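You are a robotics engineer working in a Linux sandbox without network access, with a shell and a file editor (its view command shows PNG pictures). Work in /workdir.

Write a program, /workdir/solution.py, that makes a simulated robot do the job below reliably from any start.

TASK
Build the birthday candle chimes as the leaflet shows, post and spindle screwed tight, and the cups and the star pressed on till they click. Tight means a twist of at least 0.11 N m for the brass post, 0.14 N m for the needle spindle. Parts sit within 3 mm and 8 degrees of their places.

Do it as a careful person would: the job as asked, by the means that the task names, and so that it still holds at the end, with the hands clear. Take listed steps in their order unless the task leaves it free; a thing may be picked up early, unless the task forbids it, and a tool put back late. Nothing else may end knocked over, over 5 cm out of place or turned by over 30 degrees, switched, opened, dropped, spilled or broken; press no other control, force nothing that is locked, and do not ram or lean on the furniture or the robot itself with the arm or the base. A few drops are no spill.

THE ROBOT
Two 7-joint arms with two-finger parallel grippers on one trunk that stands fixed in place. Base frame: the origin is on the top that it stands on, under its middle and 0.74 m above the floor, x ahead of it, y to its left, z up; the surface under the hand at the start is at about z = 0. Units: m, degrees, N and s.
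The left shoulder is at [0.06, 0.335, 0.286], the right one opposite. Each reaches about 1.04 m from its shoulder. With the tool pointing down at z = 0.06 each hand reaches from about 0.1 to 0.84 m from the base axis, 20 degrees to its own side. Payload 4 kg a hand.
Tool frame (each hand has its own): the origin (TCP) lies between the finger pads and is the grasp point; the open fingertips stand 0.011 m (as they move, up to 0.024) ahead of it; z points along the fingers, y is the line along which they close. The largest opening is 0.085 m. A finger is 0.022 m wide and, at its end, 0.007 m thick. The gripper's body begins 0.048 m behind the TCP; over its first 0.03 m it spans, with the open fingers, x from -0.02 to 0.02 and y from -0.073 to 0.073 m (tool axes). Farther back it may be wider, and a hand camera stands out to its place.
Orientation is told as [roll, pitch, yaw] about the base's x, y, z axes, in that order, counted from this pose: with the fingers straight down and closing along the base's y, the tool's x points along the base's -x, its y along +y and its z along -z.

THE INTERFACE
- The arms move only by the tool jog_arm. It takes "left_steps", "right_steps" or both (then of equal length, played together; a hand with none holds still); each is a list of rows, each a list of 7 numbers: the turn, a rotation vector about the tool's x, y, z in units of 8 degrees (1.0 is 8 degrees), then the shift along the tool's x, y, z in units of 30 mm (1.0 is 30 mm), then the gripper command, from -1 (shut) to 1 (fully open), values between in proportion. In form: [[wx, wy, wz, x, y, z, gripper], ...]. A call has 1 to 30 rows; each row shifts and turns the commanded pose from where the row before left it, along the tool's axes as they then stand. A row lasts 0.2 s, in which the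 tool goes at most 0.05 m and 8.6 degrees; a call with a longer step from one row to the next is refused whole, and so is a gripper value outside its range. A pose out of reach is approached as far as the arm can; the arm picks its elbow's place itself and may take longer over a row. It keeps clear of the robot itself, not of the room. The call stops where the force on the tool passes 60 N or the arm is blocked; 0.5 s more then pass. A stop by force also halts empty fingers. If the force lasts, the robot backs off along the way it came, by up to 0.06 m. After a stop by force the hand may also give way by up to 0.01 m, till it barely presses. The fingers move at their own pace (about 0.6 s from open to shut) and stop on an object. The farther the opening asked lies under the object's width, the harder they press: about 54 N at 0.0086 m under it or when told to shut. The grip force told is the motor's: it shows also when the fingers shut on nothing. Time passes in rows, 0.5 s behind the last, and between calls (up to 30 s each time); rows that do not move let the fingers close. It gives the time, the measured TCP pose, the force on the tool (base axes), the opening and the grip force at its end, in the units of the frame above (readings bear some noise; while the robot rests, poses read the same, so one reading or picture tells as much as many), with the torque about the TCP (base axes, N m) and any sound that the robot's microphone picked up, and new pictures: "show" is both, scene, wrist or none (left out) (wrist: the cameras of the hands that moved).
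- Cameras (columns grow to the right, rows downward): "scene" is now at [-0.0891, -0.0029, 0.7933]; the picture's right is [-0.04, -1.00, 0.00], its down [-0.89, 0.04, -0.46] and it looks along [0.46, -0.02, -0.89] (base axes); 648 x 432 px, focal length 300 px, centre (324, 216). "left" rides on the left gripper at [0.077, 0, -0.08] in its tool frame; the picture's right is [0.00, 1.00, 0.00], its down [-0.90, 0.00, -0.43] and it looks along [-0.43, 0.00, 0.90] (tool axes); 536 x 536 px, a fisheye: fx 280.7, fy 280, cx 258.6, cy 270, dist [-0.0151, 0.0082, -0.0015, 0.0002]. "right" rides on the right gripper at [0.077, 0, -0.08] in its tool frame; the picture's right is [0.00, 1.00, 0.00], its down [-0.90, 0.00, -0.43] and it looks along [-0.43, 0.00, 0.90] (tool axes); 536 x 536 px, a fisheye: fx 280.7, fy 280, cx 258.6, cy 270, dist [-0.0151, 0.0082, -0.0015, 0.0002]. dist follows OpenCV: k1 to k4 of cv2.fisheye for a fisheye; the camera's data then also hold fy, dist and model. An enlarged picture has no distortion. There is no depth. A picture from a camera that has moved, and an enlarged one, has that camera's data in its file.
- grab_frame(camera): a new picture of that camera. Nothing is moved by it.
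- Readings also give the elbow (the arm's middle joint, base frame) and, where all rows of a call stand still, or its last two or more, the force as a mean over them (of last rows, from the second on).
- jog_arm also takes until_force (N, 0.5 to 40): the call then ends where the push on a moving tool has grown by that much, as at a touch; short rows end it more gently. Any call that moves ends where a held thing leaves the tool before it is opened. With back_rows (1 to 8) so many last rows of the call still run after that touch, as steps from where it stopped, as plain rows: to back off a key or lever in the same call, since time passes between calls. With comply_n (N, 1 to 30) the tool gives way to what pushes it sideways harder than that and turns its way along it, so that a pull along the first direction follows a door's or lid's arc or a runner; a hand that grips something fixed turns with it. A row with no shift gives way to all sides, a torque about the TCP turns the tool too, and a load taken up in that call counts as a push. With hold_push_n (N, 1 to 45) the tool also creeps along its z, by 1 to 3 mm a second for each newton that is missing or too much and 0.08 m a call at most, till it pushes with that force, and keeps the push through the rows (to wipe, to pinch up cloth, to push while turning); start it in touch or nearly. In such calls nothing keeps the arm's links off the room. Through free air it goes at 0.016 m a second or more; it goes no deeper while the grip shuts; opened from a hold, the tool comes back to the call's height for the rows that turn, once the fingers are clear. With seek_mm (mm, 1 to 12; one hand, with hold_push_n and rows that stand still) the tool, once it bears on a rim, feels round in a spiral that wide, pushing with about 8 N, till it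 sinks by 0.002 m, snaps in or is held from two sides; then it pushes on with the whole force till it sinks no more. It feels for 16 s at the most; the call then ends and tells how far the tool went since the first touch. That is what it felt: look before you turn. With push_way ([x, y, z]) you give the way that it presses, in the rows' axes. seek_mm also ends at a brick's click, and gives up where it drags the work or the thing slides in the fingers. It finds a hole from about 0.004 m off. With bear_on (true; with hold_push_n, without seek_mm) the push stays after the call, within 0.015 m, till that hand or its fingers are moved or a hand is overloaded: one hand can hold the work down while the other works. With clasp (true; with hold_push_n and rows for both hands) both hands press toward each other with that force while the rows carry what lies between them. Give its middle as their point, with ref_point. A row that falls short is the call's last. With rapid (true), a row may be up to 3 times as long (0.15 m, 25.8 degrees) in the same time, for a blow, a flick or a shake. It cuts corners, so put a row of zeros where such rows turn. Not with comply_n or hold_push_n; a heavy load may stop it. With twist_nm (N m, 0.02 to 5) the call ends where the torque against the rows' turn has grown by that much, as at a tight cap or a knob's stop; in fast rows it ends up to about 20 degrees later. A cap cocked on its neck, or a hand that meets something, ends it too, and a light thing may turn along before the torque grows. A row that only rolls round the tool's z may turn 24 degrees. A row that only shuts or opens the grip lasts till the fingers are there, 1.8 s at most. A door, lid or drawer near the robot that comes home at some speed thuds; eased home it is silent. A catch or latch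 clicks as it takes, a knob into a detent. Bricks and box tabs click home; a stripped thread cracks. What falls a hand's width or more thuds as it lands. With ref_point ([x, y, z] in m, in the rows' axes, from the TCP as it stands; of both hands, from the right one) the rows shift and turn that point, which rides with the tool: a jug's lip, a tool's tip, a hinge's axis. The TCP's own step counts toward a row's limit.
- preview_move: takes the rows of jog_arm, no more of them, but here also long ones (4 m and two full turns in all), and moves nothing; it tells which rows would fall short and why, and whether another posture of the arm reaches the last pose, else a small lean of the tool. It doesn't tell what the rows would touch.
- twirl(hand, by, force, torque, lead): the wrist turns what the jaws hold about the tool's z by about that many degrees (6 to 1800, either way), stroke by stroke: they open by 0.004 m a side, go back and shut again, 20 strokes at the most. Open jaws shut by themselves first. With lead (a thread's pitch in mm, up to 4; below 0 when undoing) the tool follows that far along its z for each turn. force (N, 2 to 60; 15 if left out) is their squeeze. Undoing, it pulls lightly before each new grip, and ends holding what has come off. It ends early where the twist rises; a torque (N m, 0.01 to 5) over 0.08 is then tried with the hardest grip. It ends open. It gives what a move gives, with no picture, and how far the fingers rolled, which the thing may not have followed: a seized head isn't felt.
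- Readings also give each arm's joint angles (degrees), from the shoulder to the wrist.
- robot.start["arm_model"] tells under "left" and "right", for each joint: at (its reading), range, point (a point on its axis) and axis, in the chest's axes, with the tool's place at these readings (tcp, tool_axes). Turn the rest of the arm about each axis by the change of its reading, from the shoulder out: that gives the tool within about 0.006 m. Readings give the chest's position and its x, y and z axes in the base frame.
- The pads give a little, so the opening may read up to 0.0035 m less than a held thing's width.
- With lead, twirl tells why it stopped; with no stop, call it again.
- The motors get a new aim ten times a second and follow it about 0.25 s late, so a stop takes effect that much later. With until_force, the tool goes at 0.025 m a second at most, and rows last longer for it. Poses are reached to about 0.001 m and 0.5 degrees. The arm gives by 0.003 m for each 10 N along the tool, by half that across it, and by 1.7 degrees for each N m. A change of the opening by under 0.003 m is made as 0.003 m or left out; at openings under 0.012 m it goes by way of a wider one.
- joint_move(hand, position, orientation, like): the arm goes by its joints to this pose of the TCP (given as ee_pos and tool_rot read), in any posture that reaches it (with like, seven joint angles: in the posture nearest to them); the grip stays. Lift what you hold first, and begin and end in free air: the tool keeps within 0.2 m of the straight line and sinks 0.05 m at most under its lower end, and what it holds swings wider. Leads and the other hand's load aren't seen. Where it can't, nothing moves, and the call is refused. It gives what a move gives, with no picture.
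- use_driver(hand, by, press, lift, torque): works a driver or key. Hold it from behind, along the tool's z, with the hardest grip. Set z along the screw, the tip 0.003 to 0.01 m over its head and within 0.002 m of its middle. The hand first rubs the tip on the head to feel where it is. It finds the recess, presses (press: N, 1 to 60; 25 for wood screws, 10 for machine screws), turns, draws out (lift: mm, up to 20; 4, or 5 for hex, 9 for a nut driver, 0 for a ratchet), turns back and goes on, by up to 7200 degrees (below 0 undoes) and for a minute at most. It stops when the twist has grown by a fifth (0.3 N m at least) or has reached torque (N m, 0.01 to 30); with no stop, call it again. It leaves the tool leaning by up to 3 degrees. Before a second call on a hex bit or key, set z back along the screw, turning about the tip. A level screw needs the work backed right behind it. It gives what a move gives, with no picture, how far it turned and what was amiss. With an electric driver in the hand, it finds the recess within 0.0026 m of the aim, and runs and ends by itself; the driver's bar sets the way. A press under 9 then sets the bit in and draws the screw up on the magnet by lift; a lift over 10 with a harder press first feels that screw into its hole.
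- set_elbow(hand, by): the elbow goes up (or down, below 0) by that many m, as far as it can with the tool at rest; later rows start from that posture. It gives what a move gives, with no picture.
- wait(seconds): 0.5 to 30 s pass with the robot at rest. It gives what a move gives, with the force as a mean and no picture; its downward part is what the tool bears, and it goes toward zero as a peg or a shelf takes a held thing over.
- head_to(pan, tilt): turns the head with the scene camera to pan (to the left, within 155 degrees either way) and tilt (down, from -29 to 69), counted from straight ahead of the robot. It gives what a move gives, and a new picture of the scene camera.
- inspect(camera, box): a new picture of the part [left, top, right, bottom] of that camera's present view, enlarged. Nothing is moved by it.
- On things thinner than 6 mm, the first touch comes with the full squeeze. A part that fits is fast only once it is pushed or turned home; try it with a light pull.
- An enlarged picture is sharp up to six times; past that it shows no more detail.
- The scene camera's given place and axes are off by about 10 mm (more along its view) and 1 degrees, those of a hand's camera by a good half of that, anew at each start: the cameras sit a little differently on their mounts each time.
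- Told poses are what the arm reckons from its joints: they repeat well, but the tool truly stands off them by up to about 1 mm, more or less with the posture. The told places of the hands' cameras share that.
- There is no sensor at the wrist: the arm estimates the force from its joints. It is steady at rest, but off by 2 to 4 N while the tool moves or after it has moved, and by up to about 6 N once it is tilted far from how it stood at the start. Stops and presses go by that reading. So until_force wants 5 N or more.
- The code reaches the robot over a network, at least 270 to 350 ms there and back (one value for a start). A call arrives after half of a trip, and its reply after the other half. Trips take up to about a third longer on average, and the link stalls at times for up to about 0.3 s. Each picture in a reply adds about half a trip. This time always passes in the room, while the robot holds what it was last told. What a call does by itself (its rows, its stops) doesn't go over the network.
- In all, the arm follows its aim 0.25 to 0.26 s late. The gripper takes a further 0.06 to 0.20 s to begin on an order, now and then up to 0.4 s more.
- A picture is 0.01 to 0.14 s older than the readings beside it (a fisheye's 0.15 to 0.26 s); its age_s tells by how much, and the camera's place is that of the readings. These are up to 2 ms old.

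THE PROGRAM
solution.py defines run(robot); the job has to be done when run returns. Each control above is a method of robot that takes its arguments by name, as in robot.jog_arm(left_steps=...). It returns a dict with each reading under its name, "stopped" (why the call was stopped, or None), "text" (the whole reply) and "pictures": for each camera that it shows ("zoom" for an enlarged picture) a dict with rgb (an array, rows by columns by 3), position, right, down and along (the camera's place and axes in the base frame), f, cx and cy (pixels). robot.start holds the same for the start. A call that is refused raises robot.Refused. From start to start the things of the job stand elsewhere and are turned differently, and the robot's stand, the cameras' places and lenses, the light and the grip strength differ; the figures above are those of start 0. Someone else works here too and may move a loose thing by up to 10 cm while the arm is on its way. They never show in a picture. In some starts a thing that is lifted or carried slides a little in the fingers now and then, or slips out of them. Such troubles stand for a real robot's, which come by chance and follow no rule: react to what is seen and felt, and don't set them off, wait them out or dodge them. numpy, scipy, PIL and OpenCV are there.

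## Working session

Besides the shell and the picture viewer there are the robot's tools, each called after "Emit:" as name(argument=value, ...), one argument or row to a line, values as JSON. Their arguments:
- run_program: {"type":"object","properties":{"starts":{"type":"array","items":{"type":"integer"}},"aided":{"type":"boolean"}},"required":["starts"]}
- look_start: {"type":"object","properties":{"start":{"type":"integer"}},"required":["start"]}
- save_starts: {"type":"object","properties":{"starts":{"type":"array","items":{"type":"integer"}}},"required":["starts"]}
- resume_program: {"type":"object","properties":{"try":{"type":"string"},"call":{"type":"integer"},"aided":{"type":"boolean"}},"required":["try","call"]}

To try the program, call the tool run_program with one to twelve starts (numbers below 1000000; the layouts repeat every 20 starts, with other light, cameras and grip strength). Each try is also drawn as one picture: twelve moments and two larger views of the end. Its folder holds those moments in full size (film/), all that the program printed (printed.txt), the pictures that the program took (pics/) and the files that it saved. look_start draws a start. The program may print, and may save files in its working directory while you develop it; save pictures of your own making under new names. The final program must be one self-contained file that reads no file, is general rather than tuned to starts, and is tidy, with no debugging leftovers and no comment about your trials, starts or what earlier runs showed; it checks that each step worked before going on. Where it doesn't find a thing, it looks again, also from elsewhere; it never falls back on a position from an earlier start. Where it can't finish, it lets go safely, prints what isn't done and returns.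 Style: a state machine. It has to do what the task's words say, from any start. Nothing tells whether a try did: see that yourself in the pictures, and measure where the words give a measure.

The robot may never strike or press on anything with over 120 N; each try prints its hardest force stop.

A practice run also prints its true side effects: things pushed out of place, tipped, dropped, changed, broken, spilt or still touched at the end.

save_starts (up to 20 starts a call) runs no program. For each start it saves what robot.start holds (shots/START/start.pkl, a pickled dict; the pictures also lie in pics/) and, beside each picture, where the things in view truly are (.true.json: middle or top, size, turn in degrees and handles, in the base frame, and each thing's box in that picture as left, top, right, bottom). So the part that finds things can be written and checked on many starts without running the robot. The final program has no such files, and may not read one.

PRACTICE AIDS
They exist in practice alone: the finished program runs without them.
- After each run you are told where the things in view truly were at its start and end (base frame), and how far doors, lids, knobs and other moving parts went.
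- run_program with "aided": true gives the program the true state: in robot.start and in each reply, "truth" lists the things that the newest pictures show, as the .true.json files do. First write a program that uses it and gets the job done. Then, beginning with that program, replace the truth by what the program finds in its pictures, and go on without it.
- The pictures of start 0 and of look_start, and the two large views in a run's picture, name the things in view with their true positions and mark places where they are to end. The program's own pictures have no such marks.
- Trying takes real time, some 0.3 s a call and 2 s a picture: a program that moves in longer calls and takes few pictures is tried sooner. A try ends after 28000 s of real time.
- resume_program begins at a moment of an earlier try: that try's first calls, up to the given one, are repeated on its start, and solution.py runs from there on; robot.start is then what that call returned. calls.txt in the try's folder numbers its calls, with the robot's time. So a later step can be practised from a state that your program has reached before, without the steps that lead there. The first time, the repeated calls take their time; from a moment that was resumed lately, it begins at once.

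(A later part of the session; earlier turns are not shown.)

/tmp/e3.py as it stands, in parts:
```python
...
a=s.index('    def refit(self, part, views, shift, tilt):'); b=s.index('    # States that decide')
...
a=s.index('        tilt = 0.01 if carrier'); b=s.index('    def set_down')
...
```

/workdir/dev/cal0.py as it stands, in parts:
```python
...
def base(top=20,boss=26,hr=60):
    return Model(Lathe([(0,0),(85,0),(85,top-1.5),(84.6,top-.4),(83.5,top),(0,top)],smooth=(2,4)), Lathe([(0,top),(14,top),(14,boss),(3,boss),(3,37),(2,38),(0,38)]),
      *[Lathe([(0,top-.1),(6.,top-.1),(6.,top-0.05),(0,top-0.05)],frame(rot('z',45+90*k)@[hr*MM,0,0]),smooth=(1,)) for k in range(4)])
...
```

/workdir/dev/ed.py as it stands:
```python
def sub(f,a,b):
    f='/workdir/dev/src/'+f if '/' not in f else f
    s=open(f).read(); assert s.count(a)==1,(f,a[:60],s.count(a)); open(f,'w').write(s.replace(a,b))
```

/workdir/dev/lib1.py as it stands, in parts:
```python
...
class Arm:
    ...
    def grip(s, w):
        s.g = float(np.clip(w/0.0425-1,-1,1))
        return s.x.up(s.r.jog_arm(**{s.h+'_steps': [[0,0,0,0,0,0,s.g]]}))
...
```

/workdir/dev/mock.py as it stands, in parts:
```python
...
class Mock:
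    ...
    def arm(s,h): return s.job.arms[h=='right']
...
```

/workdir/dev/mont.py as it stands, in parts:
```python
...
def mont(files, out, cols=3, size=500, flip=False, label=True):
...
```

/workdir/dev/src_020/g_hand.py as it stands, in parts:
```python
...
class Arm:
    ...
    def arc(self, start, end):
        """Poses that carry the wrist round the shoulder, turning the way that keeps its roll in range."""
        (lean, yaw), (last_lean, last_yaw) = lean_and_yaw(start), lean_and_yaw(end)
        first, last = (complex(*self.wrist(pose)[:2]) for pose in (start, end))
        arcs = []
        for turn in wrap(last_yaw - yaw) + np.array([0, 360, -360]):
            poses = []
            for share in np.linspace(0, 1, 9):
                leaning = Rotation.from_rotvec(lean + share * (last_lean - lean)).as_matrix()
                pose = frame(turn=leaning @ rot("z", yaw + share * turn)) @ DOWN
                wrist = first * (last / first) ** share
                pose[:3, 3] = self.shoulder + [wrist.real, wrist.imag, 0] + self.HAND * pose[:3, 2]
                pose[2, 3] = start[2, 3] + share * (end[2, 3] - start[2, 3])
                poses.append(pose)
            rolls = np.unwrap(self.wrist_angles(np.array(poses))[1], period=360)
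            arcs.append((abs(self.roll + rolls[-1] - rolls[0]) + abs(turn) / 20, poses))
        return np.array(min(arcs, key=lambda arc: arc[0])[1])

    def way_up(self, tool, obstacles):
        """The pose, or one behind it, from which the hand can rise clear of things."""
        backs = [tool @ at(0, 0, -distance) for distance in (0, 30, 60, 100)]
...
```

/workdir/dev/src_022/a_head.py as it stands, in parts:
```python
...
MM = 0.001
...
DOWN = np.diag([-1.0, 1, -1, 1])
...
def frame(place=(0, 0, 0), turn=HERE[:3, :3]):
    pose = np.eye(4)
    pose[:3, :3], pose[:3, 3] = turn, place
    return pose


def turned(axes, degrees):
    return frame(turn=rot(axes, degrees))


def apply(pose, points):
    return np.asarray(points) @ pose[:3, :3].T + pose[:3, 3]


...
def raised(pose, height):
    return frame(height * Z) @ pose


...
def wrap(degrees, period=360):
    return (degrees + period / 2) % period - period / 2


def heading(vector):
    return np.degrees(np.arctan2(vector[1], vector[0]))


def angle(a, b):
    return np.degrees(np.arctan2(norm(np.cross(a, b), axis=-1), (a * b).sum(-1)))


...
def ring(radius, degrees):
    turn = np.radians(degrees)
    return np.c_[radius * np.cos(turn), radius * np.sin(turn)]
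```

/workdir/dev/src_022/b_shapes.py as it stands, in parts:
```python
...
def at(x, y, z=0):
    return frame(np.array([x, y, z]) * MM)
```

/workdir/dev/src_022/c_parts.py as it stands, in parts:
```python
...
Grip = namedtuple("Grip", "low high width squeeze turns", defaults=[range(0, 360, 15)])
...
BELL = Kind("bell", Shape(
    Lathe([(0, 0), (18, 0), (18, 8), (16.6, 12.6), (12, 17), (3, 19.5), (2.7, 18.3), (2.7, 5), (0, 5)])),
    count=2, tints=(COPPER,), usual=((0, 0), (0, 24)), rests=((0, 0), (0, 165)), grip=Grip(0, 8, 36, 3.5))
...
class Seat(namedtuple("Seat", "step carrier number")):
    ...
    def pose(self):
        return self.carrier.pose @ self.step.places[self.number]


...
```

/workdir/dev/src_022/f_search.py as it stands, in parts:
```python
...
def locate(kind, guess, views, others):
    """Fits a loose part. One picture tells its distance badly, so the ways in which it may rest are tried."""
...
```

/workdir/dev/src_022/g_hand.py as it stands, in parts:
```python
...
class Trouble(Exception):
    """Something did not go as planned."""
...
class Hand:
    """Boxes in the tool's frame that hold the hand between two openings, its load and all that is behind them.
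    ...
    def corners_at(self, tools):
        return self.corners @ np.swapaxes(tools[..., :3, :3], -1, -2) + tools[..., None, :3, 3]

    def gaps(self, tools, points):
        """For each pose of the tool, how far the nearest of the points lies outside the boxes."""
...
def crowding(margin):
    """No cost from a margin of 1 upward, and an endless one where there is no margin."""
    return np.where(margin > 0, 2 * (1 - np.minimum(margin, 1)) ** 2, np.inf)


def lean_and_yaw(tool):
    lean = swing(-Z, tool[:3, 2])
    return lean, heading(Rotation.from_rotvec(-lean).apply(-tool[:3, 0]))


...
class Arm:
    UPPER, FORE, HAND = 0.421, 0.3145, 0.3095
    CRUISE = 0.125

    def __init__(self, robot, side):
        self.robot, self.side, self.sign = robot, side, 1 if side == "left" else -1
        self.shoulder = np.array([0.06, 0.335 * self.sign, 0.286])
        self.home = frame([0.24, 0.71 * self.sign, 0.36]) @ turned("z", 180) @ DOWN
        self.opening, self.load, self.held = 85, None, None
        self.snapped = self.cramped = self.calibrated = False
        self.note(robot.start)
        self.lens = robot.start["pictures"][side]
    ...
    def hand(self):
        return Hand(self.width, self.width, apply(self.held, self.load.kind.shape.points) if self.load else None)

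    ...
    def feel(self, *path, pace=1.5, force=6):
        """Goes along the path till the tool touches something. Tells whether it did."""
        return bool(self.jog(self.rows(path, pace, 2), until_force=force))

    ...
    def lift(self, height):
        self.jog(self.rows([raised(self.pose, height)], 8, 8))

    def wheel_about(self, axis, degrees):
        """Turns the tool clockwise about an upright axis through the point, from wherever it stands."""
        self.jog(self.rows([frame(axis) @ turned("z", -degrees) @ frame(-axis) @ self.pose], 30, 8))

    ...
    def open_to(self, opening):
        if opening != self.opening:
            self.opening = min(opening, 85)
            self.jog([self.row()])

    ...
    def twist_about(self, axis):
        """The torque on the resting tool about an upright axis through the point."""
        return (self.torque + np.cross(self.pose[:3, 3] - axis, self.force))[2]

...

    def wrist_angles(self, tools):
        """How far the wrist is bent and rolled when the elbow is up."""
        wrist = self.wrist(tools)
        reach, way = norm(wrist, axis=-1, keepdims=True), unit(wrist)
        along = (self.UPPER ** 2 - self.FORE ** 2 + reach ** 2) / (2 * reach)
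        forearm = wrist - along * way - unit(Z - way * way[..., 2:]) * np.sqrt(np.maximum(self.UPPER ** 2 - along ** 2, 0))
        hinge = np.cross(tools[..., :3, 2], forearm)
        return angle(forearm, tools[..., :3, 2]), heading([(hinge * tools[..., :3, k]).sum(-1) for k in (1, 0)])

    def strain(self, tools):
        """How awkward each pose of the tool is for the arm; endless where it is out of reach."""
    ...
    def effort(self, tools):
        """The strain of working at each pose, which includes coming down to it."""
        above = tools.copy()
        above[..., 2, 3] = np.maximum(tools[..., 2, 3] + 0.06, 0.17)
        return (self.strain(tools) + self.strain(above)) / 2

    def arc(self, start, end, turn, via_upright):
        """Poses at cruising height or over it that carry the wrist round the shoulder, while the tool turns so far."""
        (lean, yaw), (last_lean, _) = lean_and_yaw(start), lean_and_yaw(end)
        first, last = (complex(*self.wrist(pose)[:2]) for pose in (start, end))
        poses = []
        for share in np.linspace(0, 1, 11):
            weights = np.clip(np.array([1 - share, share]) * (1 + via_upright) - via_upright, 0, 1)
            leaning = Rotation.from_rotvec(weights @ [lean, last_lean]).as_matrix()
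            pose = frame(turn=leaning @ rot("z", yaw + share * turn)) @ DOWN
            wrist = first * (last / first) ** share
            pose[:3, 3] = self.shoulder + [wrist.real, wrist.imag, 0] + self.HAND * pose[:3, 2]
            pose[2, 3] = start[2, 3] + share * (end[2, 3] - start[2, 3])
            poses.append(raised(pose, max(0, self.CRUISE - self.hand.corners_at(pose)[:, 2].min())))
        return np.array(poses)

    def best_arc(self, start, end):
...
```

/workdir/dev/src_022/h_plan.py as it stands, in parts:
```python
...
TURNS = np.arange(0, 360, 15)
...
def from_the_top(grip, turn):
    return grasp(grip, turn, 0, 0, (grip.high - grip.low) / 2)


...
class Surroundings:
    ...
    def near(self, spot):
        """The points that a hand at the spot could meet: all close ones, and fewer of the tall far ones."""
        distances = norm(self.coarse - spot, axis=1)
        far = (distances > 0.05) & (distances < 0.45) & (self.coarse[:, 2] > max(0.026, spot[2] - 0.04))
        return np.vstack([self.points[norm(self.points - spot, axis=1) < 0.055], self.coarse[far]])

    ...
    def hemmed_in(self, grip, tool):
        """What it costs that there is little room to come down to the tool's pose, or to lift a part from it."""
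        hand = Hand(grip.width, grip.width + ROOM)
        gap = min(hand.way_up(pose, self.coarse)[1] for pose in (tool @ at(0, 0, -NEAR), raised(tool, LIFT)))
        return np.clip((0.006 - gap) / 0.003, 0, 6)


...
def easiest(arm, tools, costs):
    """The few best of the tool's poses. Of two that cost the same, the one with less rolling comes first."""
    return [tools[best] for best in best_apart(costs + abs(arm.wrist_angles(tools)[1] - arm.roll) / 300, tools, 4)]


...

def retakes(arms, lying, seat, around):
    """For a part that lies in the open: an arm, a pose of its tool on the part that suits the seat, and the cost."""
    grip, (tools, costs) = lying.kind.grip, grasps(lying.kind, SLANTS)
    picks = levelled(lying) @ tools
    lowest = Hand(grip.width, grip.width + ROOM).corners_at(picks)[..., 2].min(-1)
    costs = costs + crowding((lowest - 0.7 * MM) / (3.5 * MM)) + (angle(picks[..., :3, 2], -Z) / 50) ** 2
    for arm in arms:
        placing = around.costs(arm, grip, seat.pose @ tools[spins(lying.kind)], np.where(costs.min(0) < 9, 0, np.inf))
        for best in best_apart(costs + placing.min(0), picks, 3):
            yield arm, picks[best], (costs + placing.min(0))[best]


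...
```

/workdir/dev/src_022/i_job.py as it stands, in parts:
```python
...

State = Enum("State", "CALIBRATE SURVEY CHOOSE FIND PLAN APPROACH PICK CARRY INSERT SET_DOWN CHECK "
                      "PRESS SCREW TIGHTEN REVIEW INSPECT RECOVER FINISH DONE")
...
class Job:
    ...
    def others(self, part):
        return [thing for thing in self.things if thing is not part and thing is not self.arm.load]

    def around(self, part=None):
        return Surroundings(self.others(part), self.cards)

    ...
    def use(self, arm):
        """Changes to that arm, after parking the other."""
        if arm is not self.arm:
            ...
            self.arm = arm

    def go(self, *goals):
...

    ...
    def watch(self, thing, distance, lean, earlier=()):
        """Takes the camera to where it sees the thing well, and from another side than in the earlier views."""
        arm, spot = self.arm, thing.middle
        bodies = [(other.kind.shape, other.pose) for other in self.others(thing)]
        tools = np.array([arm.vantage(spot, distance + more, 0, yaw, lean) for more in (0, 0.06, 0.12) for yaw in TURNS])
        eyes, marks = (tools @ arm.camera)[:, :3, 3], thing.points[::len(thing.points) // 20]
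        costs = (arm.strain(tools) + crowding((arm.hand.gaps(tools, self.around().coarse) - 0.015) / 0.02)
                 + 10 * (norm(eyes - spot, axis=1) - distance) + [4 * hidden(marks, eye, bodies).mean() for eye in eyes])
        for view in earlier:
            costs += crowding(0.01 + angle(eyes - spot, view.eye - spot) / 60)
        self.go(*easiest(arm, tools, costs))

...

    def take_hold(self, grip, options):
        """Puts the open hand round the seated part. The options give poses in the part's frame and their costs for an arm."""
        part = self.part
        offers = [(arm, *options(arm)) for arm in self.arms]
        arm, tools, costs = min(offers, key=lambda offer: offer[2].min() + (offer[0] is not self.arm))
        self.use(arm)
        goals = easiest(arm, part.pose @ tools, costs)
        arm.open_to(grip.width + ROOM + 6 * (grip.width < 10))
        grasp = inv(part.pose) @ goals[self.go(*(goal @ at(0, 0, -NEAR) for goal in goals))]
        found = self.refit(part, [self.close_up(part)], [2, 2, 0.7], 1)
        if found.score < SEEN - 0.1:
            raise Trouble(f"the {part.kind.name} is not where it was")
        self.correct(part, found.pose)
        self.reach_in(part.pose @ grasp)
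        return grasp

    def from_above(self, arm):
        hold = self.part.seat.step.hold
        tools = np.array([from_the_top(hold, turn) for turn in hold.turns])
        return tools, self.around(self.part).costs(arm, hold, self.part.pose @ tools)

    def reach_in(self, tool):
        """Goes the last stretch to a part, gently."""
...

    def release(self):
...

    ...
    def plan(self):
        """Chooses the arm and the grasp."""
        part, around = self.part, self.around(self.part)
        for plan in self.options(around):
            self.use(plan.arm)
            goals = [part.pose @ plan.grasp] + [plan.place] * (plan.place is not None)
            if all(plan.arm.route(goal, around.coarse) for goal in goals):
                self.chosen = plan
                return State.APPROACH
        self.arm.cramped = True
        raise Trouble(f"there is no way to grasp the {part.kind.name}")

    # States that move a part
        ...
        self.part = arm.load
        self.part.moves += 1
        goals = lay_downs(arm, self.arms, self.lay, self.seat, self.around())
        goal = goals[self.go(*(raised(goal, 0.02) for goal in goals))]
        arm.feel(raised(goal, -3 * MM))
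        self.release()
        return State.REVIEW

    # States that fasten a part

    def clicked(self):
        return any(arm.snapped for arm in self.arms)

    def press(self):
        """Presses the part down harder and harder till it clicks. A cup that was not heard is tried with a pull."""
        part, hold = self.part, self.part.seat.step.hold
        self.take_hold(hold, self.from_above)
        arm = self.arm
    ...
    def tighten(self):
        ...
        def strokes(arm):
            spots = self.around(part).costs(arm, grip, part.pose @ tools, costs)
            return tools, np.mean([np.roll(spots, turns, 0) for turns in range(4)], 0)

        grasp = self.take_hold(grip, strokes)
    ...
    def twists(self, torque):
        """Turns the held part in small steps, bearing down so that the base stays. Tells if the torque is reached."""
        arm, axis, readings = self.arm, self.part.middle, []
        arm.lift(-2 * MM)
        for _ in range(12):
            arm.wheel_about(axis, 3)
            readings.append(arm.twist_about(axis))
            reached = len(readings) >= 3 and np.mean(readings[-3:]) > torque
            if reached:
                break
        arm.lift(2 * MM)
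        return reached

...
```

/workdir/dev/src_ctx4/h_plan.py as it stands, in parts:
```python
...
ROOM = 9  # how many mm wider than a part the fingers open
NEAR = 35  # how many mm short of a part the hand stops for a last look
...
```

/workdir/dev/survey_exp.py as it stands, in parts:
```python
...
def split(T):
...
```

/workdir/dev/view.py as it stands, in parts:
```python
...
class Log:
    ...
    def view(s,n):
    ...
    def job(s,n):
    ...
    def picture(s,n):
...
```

```bash
cd /workdir; cat dev/ed.py; python3 - <<'EOF'
exec(open('/workdir/dev/ed.py').read())
sub('g_hand.py','''    CRUISE = 0.125
''','''    CRUISE = 0.125  # the least height of the hand and its load on their way
    AHEAD = 0.58  # how far ahead they swing at most, unless they start or end farther
''')
sub('g_hand.py','''    def wrist_angles(self, tools):
''','''    def ahead(self, tools):
        """How far ahead of the robot the hand or the wrist stands at each pose of the tool."""
        wrist = self.wrist(tools) + self.shoulder
        return np.maximum(self.hand.corners_at(tools)[..., 0].max(-1), wrist[..., 0] + 0.05)

    def wrist_angles(self, tools):
''')
sub('g_hand.py','''            poses.append(raised(pose, max(0, self.CRUISE - self.hand.corners_at(pose)[:, 2].min())))
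        return np.array(poses)
''','''            poses.append(pose)
        poses = np.array(poses)
        ahead = self.ahead(poses)
        poses[:, 0, 3] -= (ahead - max(self.AHEAD, ahead[0], ahead[-1])).clip(0)
        poses[:, 2, 3] += (self.CRUISE - self.hand.corners_at(poses)[..., 2].min(-1)).clip(0)
        return poses
''')
sub('i_job.py','''        arm, spot = self.arm, thing.middle
''','''        arm, spot, around = self.arm, thing.middle, self.around()
''')
sub('i_job.py','''        costs = (arm.strain(tools) + crowding((arm.hand.gaps(tools, self.around().coarse) - 0.015) / 0.02)
                 + 10''','''        gaps = np.minimum(arm.hand.gaps(tools, around.coarse), around.wall - arm.ahead(tools))
        costs = (arm.strain(tools) + crowding((gaps - 0.015) / 0.02)
                 + 10''')
sub('i_job.py','''        arm, axis, readings = self.arm, self.part.middle, []
        arm.lift(-2 * MM)
        for _ in range(12):
            arm.wheel_about(axis, 3)
            readings.append(arm.twist_about(axis))
            reached = len(readings) >= 3 and np.mean(readings[-3:]) > torque
            if reached:
                break
        arm.lift(2 * MM)
''','''        arm, axis, readings, reached = self.arm, self.part.middle, [], False
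        arm.lift(-2.5 * MM)
        while len(readings) < (6 if reached else 12):
            arm.wheel_about(axis, 3)
            readings.append(arm.twist_about(axis))
            reached |= sum(readings[-3:]) / 3 > torque and len(readings) >= 3
        arm.lift(2.5 * MM)
''')
EOF
cat dev/both.sh; (OMP_NUM_THREADS=1 python3 dev/mock.py 2 10 1 17 > /tmp/m1.txt 2>&1 & OMP_NUM_THREADS=1 python3 dev/mock.py 4 12 9 3 > /tmp/m2.txt 2>&1; wait); cut -c1-220 /tmp/m1.txt /tmp/m2.txt
```

```text
def sub(f,a,b):
    f='/workdir/dev/src/'+f if '/' not in f else f
    s=open(f).read(); assert s.count(a)==1,(f,a[:60],s.count(a)); open(f,'w').write(s.replace(a,b))
#!/bin/bash
# both.sh kindA kindB : mock of one step in all layouts
cd /workdir; export OMP_NUM_THREADS=1; L="${3:-$(seq 1 18)}"
ONLY=$1 WHY=1 timeout 560 python3 dev/mock.py $L > /tmp/m1.txt 2>&1 &
ONLY=$2 WHY=1 timeout 560 python3 dev/mock.py $L > /tmp/m2.txt 2>&1; wait
for f in /tmp/m1.txt /tmp/m2.txt; do grep -v "unwind in cal" $f | awk '!s[$0]++' | sed 's/robot.*real//' | cut -c1-130 | awk '/^[0-9]/{printf "%s | ", $0; next}{print "\n" $0}'; echo; done | grep -v '^$'
   !! gap 2 mm in set_down spindle row 0 18 pt [ 0.375 -0.467  0.083] local [-0.013  0.009  0.025] lean 20
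   !! gap 2 mm in carry wheel row 0 16 pt [ 0.313 -0.474  0.092] local [0.001 0.002 0.091] lean 0
2 pos:r0.6 cup:r0.9 cup:l0.3 cup:l0.2 cup:r2.5 can:r0.0 can:r0.1 can:l0.1 can:l0.1 bra:l2.8 spi:r2.3* spi:l3.8 bel:l3.2 bel:r4.2 whe:r0.2 sta:r1.9* sta:l5.2 robot 1203s calls 384 pics 155 real 93s
   unwind in calibrate
   !! gap -3 mm in carry wheel row 0 27 pt [ 0.301 -0.416  0.078] local [ 0.028 -0.06   0.082] lean 7
10 pos:r0.5 cup:r0.3 cup:r1.2 cup:r0.3 cup:l4.2 can:l0.0 can:l0.1 can:l0.1 can:l0.3 bra:l2.7 spi:r0.8* spi:l4.1 bel:r1.6 bel:r1.5 whe:r0.2 sta:r6.5* sta:l4.5 robot 1171s calls 376 pics 155 real 101s
   unwind in calibrate
   !! gap -9 mm in carry wheel row 0 27 pt [ 0.364 -0.477  0.086] local [-0.054  0.005  0.076] lean 7
1 pos:r0.0 cup:r0.3 cup:r2.5 cup:r0.1 cup:r0.6 can:r0.0 can:r0.0 can:r0.0 can:r0.0 bra:l2.4 spi:l3.9 bel:r1.5 bel:l1.5 whe:r0.5 sta:l2.5* sta:l3.8 robot 1157s calls 370 pics 151 real 99s
   unwind in calibrate
   !! gap -3 mm in carry wheel row 0 27 pt [ 0.374 -0.488  0.078] local [-0.059  0.013  0.084] lean 7
17 pos:r0.0 cup:r0.2 cup:r0.2 cup:r0.6 cup:l3.4 can:r0.0 can:r0.0 can:r0.1 can:r1.0 bra:l2.6 spi:r0.3* spi:l3.7 bel:r4.6 bel:r2.5 whe:r0.6 sta:r3.2* sta:r4.8 robot 1176s calls 374 pics 155 real 109s
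   !! gap -3 mm in carry wheel row 0 27 pt [ 0.388 -0.275  0.086] local [ 0.001 -0.06   0.082] lean 7
4 pos:r0.1 cup:l2.2 cup:l2.2 cup:l1.7 cup:l0.8 can:l0.4 can:l0.1 can:l0.9 can:l0.2 bra:r2.1 spi:l0.1* spi:r4.0 bel:l4.3 bel:l1.6 whe:r0.4 sta:r5.8 robot 1141s calls 365 pics 151 real 85s
12 pos:r0.0 cup:r0.2 cup:r0.3 cup:r0.2 cup:r1.9 can:l0.0 can:l0.2 can:l0.0 can:l0.0 bra:l1.6 spi:l4.6 bel:l2.4 bel:r0.8 whe:r0.3 sta:r3.2* sta:r4.6 robot 1154s calls 368 pics 151 real 92s
   unwind in calibrate
   !! gap 0 mm in carry wheel row 0 27 pt [ 0.385 -0.294  0.078] local [ 0.061 -0.007  0.09 ] lean 7
9 pos:r0.0 cup:r0.6 cup:l1.9 cup:l3.1 cup:l1.1 can:l0.0 can:l0.4 can:l0.0 can:l0.4 bra:r1.8 spi:r0.2* spi:r3.8 bel:l2.7 bel:l1.5 whe:r0.3 sta:r5.3 robot 1163s calls 367 pics 151 real 89s
   unwind in calibrate
   !! gap -3 mm in carry wheel row 0 26 pt [ 0.367 -0.315  0.078] local [-0.059 -0.044  0.086] lean 7
3 pos:r0.0 cup:l4.1 cup:l0.4 cup:l0.3 cup:l0.9 can:l0.1 can:l0.6 can:l0.3 can:l0.6 bra:r2.2 spi:l0.0* spi:l4.7 bel:r1.5 bel:l2.8 whe:r0.2 sta:r8.1 robot 1111s calls 359 pics 151 real 99s
```

```bash
cd /workdir; grep -n "" runs/021_start24/trace.txt | sed -n '108,135p' | cut -c1-140; OMP_NUM_THREADS=1 python3 - <<'EOF'
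exec(open('/workdir/dev/view.py').read().split("if __name__")[0])
L=Log('021_start24'); ns=[n for n in L.views if 585<n<=602]; print(ns)
mont([L.picture(n) for n in ns[-3:]],'/tmp/a.png',3,450)
EOF
```

```text
108: 1088 #552 l approach bell     cpu 0.7 bel0.79 bel0.78 bel0.74 bel0.79 -> PICK
109: 1100 #558 l pick     bell     cpu 0.0  -> CARRY
110: 1108 #561 l carry    bell     cpu 0.3  -> TROUBLE the bell has left the fingers
111: 1112 #563 l recover  bell     cpu 0.1  -> CHOOSE
112: 1116 #565 r choose   bell     cpu 0.1  -> FIND
113: 1122 #567 r find     bell     cpu 1.4 bel0.88 bel0.86 bel0.86 bel0.77 bel0.87 bel0.87 bel0.77 -> PLAN
114: 1128 #572 l plan     bell     cpu 1.4 cost 4.0 -> APPROACH
115: 1144 #578 l approach bell     cpu 0.7 bel0.77 bel0.77 bel0.69 bel0.73 -> PICK
116: 1152 #582 l pick     bell     cpu 0.0  -> CARRY
117: 1161 #585 l carry    bell     cpu 0.7 bas0.54 -> INSERT
118: 1168 #588 l insert   bell     cpu 0.5 bel0.57 bel0.56 bra0.62 -> CHECK
119: 1182 #596 l check    bell     cpu 0.2 bel0.76 -> CHOOSE
120: 1182 #597 l choose   bell     cpu 0.0  -> FIND
121: 1182 #597 l find     bell     cpu 1.8 bel0.68 bel0.27 bel0.26 bel0.19 bel0.79 bel0.41 bel0.34 -> PLAN
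122: 1187 #602 l plan     bell     cpu 9.4  -> TROUBLE there is no way to grasp the bell
123: 1187 #602 l recover  bell     cpu 0.0  -> CHOOSE
124: 1203 #604 l choose   bell     cpu 0.0  -> FIND
125: 1203 #604 l find     bell     cpu 1.5 bel0.90 bel0.86 bel0.35 bel0.33 bel0.85 bel0.35 bel0.33 -> PLAN
126: 1215 #611 l plan     bell     cpu 9.0  -> TROUBLE there is no way to grasp the bell
127: 1215 #611 l recover  bell     cpu 0.1  -> CHOOSE
128: 1230 #613 l choose   bell     cpu 0.0  -> FIND
129: 1230 #613 l find     bell     cpu 1.7 bel0.90 bel0.86 bel0.33 bel0.33 bel0.86 bel0.35 bel0.33 -> PLAN
130: 1243 #620 l plan     bell     cpu 8.1  -> TROUBLE there is no way to grasp the bell
131: 1243 #620 l recover  bell     cpu 0.1  -> CHOOSE
132: 1258 #622 l choose   bell     cpu 0.0  -> FIND
133: 1258 #622 l find     bell     cpu 1.3 bel0.90 bel0.86 bel0.35 bel0.33 bel0.86 bel0.35 bel0.33 -> PLAN
134: 1270 #629 l plan     bell     cpu 6.9  -> TROUBLE there is no way to grasp the bell
135: 1270 #629 l recover  bell     cpu 0.0  -> CHOOSE
[588, 590, 591, 597, 600, 601, 602]
```

View /tmp/a.png

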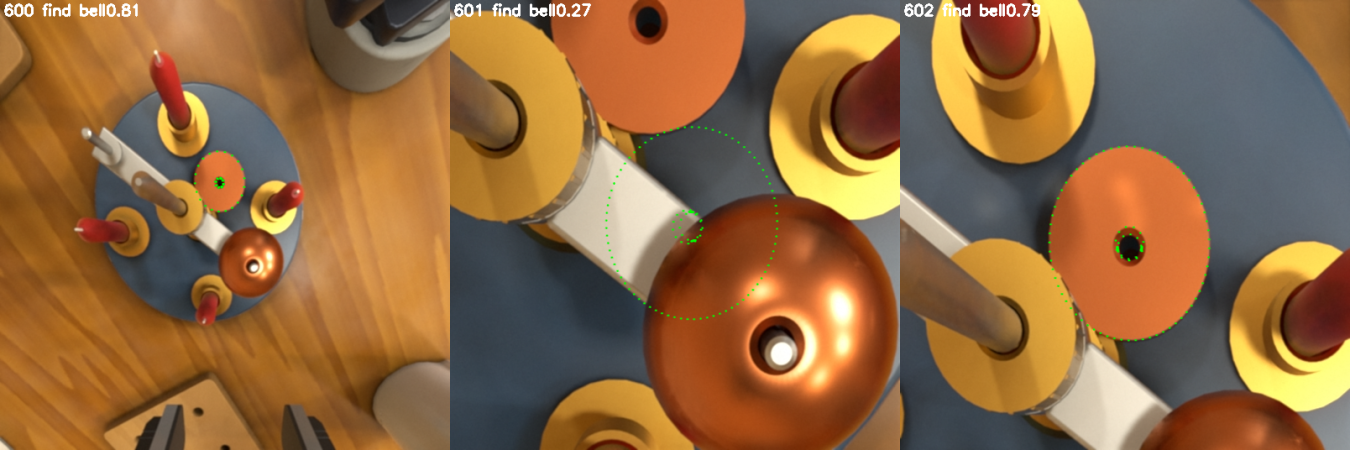

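```bash
cd /workdir; python3 - <<'EOF'
exec(open('/workdir/dev/ed.py').read())
sub('h_plan.py','''def retakes(arms''','''def way_out(part, around):
    """The short level shift that takes a part best clear of its neighbours."""
    heights = part.points[:, 2]
    beside = around.points[(around.points[:, 2] > heights.min() + 3 * MM) & (around.points[:, 2] < heights.max())]

    def room(shift):
        return sum(norm((beside - part.middle - share * shift)[:, :2], axis=1).min(initial=0.05) for share in (0.3, 0.6, 1))

    return max(np.c_[ring(0.045, TURNS), 0 * TURNS], key=lambda shift: room(shift) - abs(part.middle + shift - 0.3)[0] / 10)


def touches(part):
    """Poses of the tool with the lowest edge of the shut fingertips just over the top of a part."""
    points = part.points
    top = points[(points[:, 2] - norm((part.middle - points)[:, :2], axis=1) / 2).argmax()]
    tools = np.array([turned("zyz", turns) @ DOWN for turns in itertools.product(TURNS[::6], (0, 20, 35, 50), TURNS)])
    for tool in tools:
        corners = Hand(0, 0).corners_at(tool)
        tool[:3, 3] = top + 4 * MM * Z - corners[corners[:, 2] < corners[:, 2].min() + MM].mean(0)
    return tools


def retakes(arms''')
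sub('i_job.py','''INSERT SET_DOWN CHECK "''','''INSERT SET_DOWN DRAG CHECK "''')
sub('i_job.py','''        self.arm.cramped = True
        raise Trouble(f"there is no way to grasp the {part.kind.name}")
''','''        return State.DRAG
''')
sub('i_job.py','''    # States that fasten a part
''','''    def drag(self):
        """Draws a part that no grasp reaches toward the open, with the shut fingertips pressing on it."""
        part, around = self.part, self.around(self.part)
        shift, tools = way_out(part, around), touches(part)
        arm, tool = self.come_near(0, lambda arm: (tools, sum(
            around.costs(arm, Grip(0, 0, 0, 0), frame(share * shift) @ tools) for share in (0, 0.5, 1))))
        self.reach_in(tool)
        arm.feel(raised(tool, -12 * MM), pace=0.7)
        arm.feel(frame(shift) @ arm.pose, pace=3, force=15)
        part.pose = frame(shift) @ part.pose
        arm.lift(6 * MM)
        self.release()
        return State.REVIEW

    # States that fasten a part
''')
sub('i_job.py','''    def take_hold(self, grip, options):
        """Puts the open hand round the seated part. The options give poses in the part's frame and their costs for an arm."""
        part = self.part
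        offers = [(arm, *options(arm)) for arm in self.arms]
        arm, tools, costs = min(offers, key=lambda offer: offer[2].min() + (offer[0] is not self.arm))
        self.use(arm)
        goals = easiest(arm, part.pose @ tools, costs)
        arm.open_to(grip.width + ROOM + 6 * (grip.width < 10))
        grasp = inv(part.pose) @ goals[self.go(*(goal @ at(0, 0, -NEAR) for goal in goals))]
''','''    def come_near(self, opening, options):
        """Stops short of the best of the tool's poses, which the options give with their costs for an arm."""
        offers = [(arm, *options(arm)) for arm in self.arms]
        arm, tools, costs = min(offers, key=lambda offer: offer[2].min() + (offer[0] is not self.arm))
        self.use(arm)
        goals = easiest(arm, tools, costs)
        arm.open_to(opening)
        return goals[self.go(*(goal @ at(0, 0, -NEAR) for goal in goals))]

    def take_hold(self, grip, options):
        """Puts the open hand round the seated part. Gives the tool's pose in the part's frame."""
        part = self.part
        grasp = inv(part.pose) @ self.come_near(grip.width + ROOM + 6 * (grip.width < 10), options)
''')
sub('i_job.py','''        arm, tool = self.come_near(0, lambda arm: (tools, sum(
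            around.costs(arm, Grip(0, 0, 0, 0), frame(share * shift) @ tools) for share in (0, 0.5, 1))))
        self.reach_in(tool)
''','''
        def options(arm):
            return tools, sum(around.costs(arm, Grip(0, 0, 0, 0), frame(share * shift) @ tools) for share in (0, 0.5, 1))

        tool, arm = self.come_near(0, options), self.arm
        self.reach_in(tool)
''')
sub('i_job.py','''        tools = np.array([from_the_top(hold, turn) for turn in hold.turns])
        return tools, self.around(self.part).costs(arm, hold, self.part.pose @ tools)
''','''        tools = self.part.pose @ [from_the_top(hold, turn) for turn in hold.turns]
        return tools, self.around(self.part).costs(arm, hold, tools)
''')
sub('i_job.py','''            return tools, np.mean([np.roll(spots, turns, 0) for turns in range(4)], 0)
''','''            return part.pose @ tools, np.mean([np.roll(spots, turns, 0) for turns in range(4)], 0)
''')
EOF
OMP_NUM_THREADS=1 python3 - <<'EOF'
exec(open('/workdir/dev/view.py').read().split("if __name__")[0])
L=Log('021_start24'); job=L.job(603); part=job.part; around=job.around(part)
shift,tools=way_out(part,around),touches(part); print(part.middle,job.base.middle,shift)
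for arm in job.arms:
    c=sum(around.costs(arm, Grip(0, 0, 0, 0), frame(share * shift) @ tools) for share in (0, 0.5, 1))
    for t in easiest(arm,tools,c): 
        k=np.argmin([abs(t-u).sum() for u in tools]); print(arm.side,round(c[k],1),t[:3,3],'lean %.0f'%angle(t[:3,2],-Z),'toward %.0f'%heading(-t[:3,2]),'yaw %.0f'%lean_and_yaw(t)[1],around.hemmed_in(Grip(0,0,0,0),t))
EOF
python3 dev/build.py dev 6 3000 021_start24 602 PLAN
```

```text
[0.151 0.042 0.045] [0.177 0.054 0.019] [-0.039 -0.023  0.   ]
resume after plan (602, 602) -> PLAN
2009 lines
```

```bash
cd /workdir; OMP_NUM_THREADS=1 python3 - <<'EOF'
exec(open('/workdir/dev/view.py').read().split("if __name__")[0])
L=Log('021_start24')
for n in 603,612,621:
    job=L.job(n); part=job.part; print(n,part.middle,angle(part.pose[:3,2],Z))
job=L.job(603); part=job.part; v=L.view(602); f=locate(BELL,part.pose,[v],job.others(part)); print('relocated',apply(f.pose,BELL.shape.middle),angle(f.pose[:3,2],Z),f.score)
around=job.around(part)
shift,tools=way_out(part,around),touches(part); print(part.middle,job.base.middle,shift)
H=Hand(0,9)
for share in 0,0.5,1:
    T=frame(share*shift)@tools; g=H.gaps(T,around.near(part.middle))
    print(share,'gap>1mm',(g>0.001).sum(),'best %.1f'%(g.max()*1e3),[(int(angle(t[:3,2],-Z)),int(heading(-t[:3,2]))) for t in T[g>0.001]][:14])
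    for arm in job.arms: print('  ',arm.side,np.isfinite(arm.effort(T)).sum(),np.isfinite(around.costs(arm, Grip(0, 0, 0, 0),T)).sum())
EOF
```

```text
603 [0.151 0.042 0.045] 4.756487895089566
612 [0.15  0.043 0.046] 3.2258615740365437
621 [0.15  0.042 0.046] 3.3275279392470347
relocated [0.151 0.042 0.045] 4.699351512943412 0.7865539747621645
[0.151 0.042 0.045] [0.177 0.054 0.019] [-0.039 -0.023  0.   ]
0 gap>1mm 0 best -0.5 []
   left 222 0
   right 254 0
0.5 gap>1mm 44 best 17.2 [(19, 180), (35, 180), (35, -165), (35, -150), (50, 180), (50, -165), (50, -150), (50, -135), (20, 135), (20, 150), (20, 165), (19, -120), (19, -105), (19, -90)]
   left 210 10
   right 240 6
1 gap>1mm 158 best 22.2 [(0, -180), (0, -180), (0, -180), (0, -180), (0, -180), (0, -180), (0, -180), (0, -180), (0, -180), (0, -180), (0, -180), (0, -180), (0, -180), (0, -180)]
   left 207 75
   right 227 66
```

```bash
cd /workdir; OMP_NUM_THREADS=1 python3 - <<'EOF'
exec(open('/workdir/dev/view.py').read().split("if __name__")[0])
L=Log('021_start24'); job=L.job(603); part=job.part; around=job.around(part); b=job.base.pose
tools=touches(part); pts=around.near(part.middle)
print('base yaw',heading(b[:,0]),'part in base',apply(inv(b),part.middle))
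for H in Hand(0,9),Hand(0,0):
  for t,(roll,lean,yaw) in zip(tools,itertools.product(TURNS[::6], (0, 20, 35, 50), TURNS)):
    if lean>30 and abs(wrap(heading(-t[:3,2])+153))<8 and roll<100:
        g=[H.gaps(t[None],q[None])[0] for q in pts]; k=np.argmin(g); print(roll,lean,yaw,'%.1f'%(g[k]*1e3),'pt',apply(inv(b),pts[k]),'local',apply(inv(t),pts[k]))
EOF
```

```text
base yaw 24.88764432541293 part in base [-0.029  0.001  0.045]
0 35 210 -4.5 pt [-0.046 -0.035  0.101] local [-0.002  0.032 -0.022]
0 50 210 -3.7 pt [-0.046 -0.035  0.101] local [ 0.009  0.032 -0.018]
90 35 210 -0.8 pt [-0.002 -0.002  0.165] local [-0.003  0.076 -0.048]
90 50 210 -20.3 pt [-0.011  0.002  0.132] local [ 0.002 -0.008 -0.079]
0 35 210 0.0 pt [-0.046 -0.035  0.101] local [-0.002  0.032 -0.022]
0 50 210 0.0 pt [-0.046 -0.035  0.101] local [ 0.009  0.032 -0.018]
90 35 210 -0.8 pt [-0.002 -0.002  0.165] local [-0.003  0.076 -0.048]
90 50 210 -20.3 pt [-0.011  0.002  0.132] local [ 0.002 -0.008 -0.079]
```

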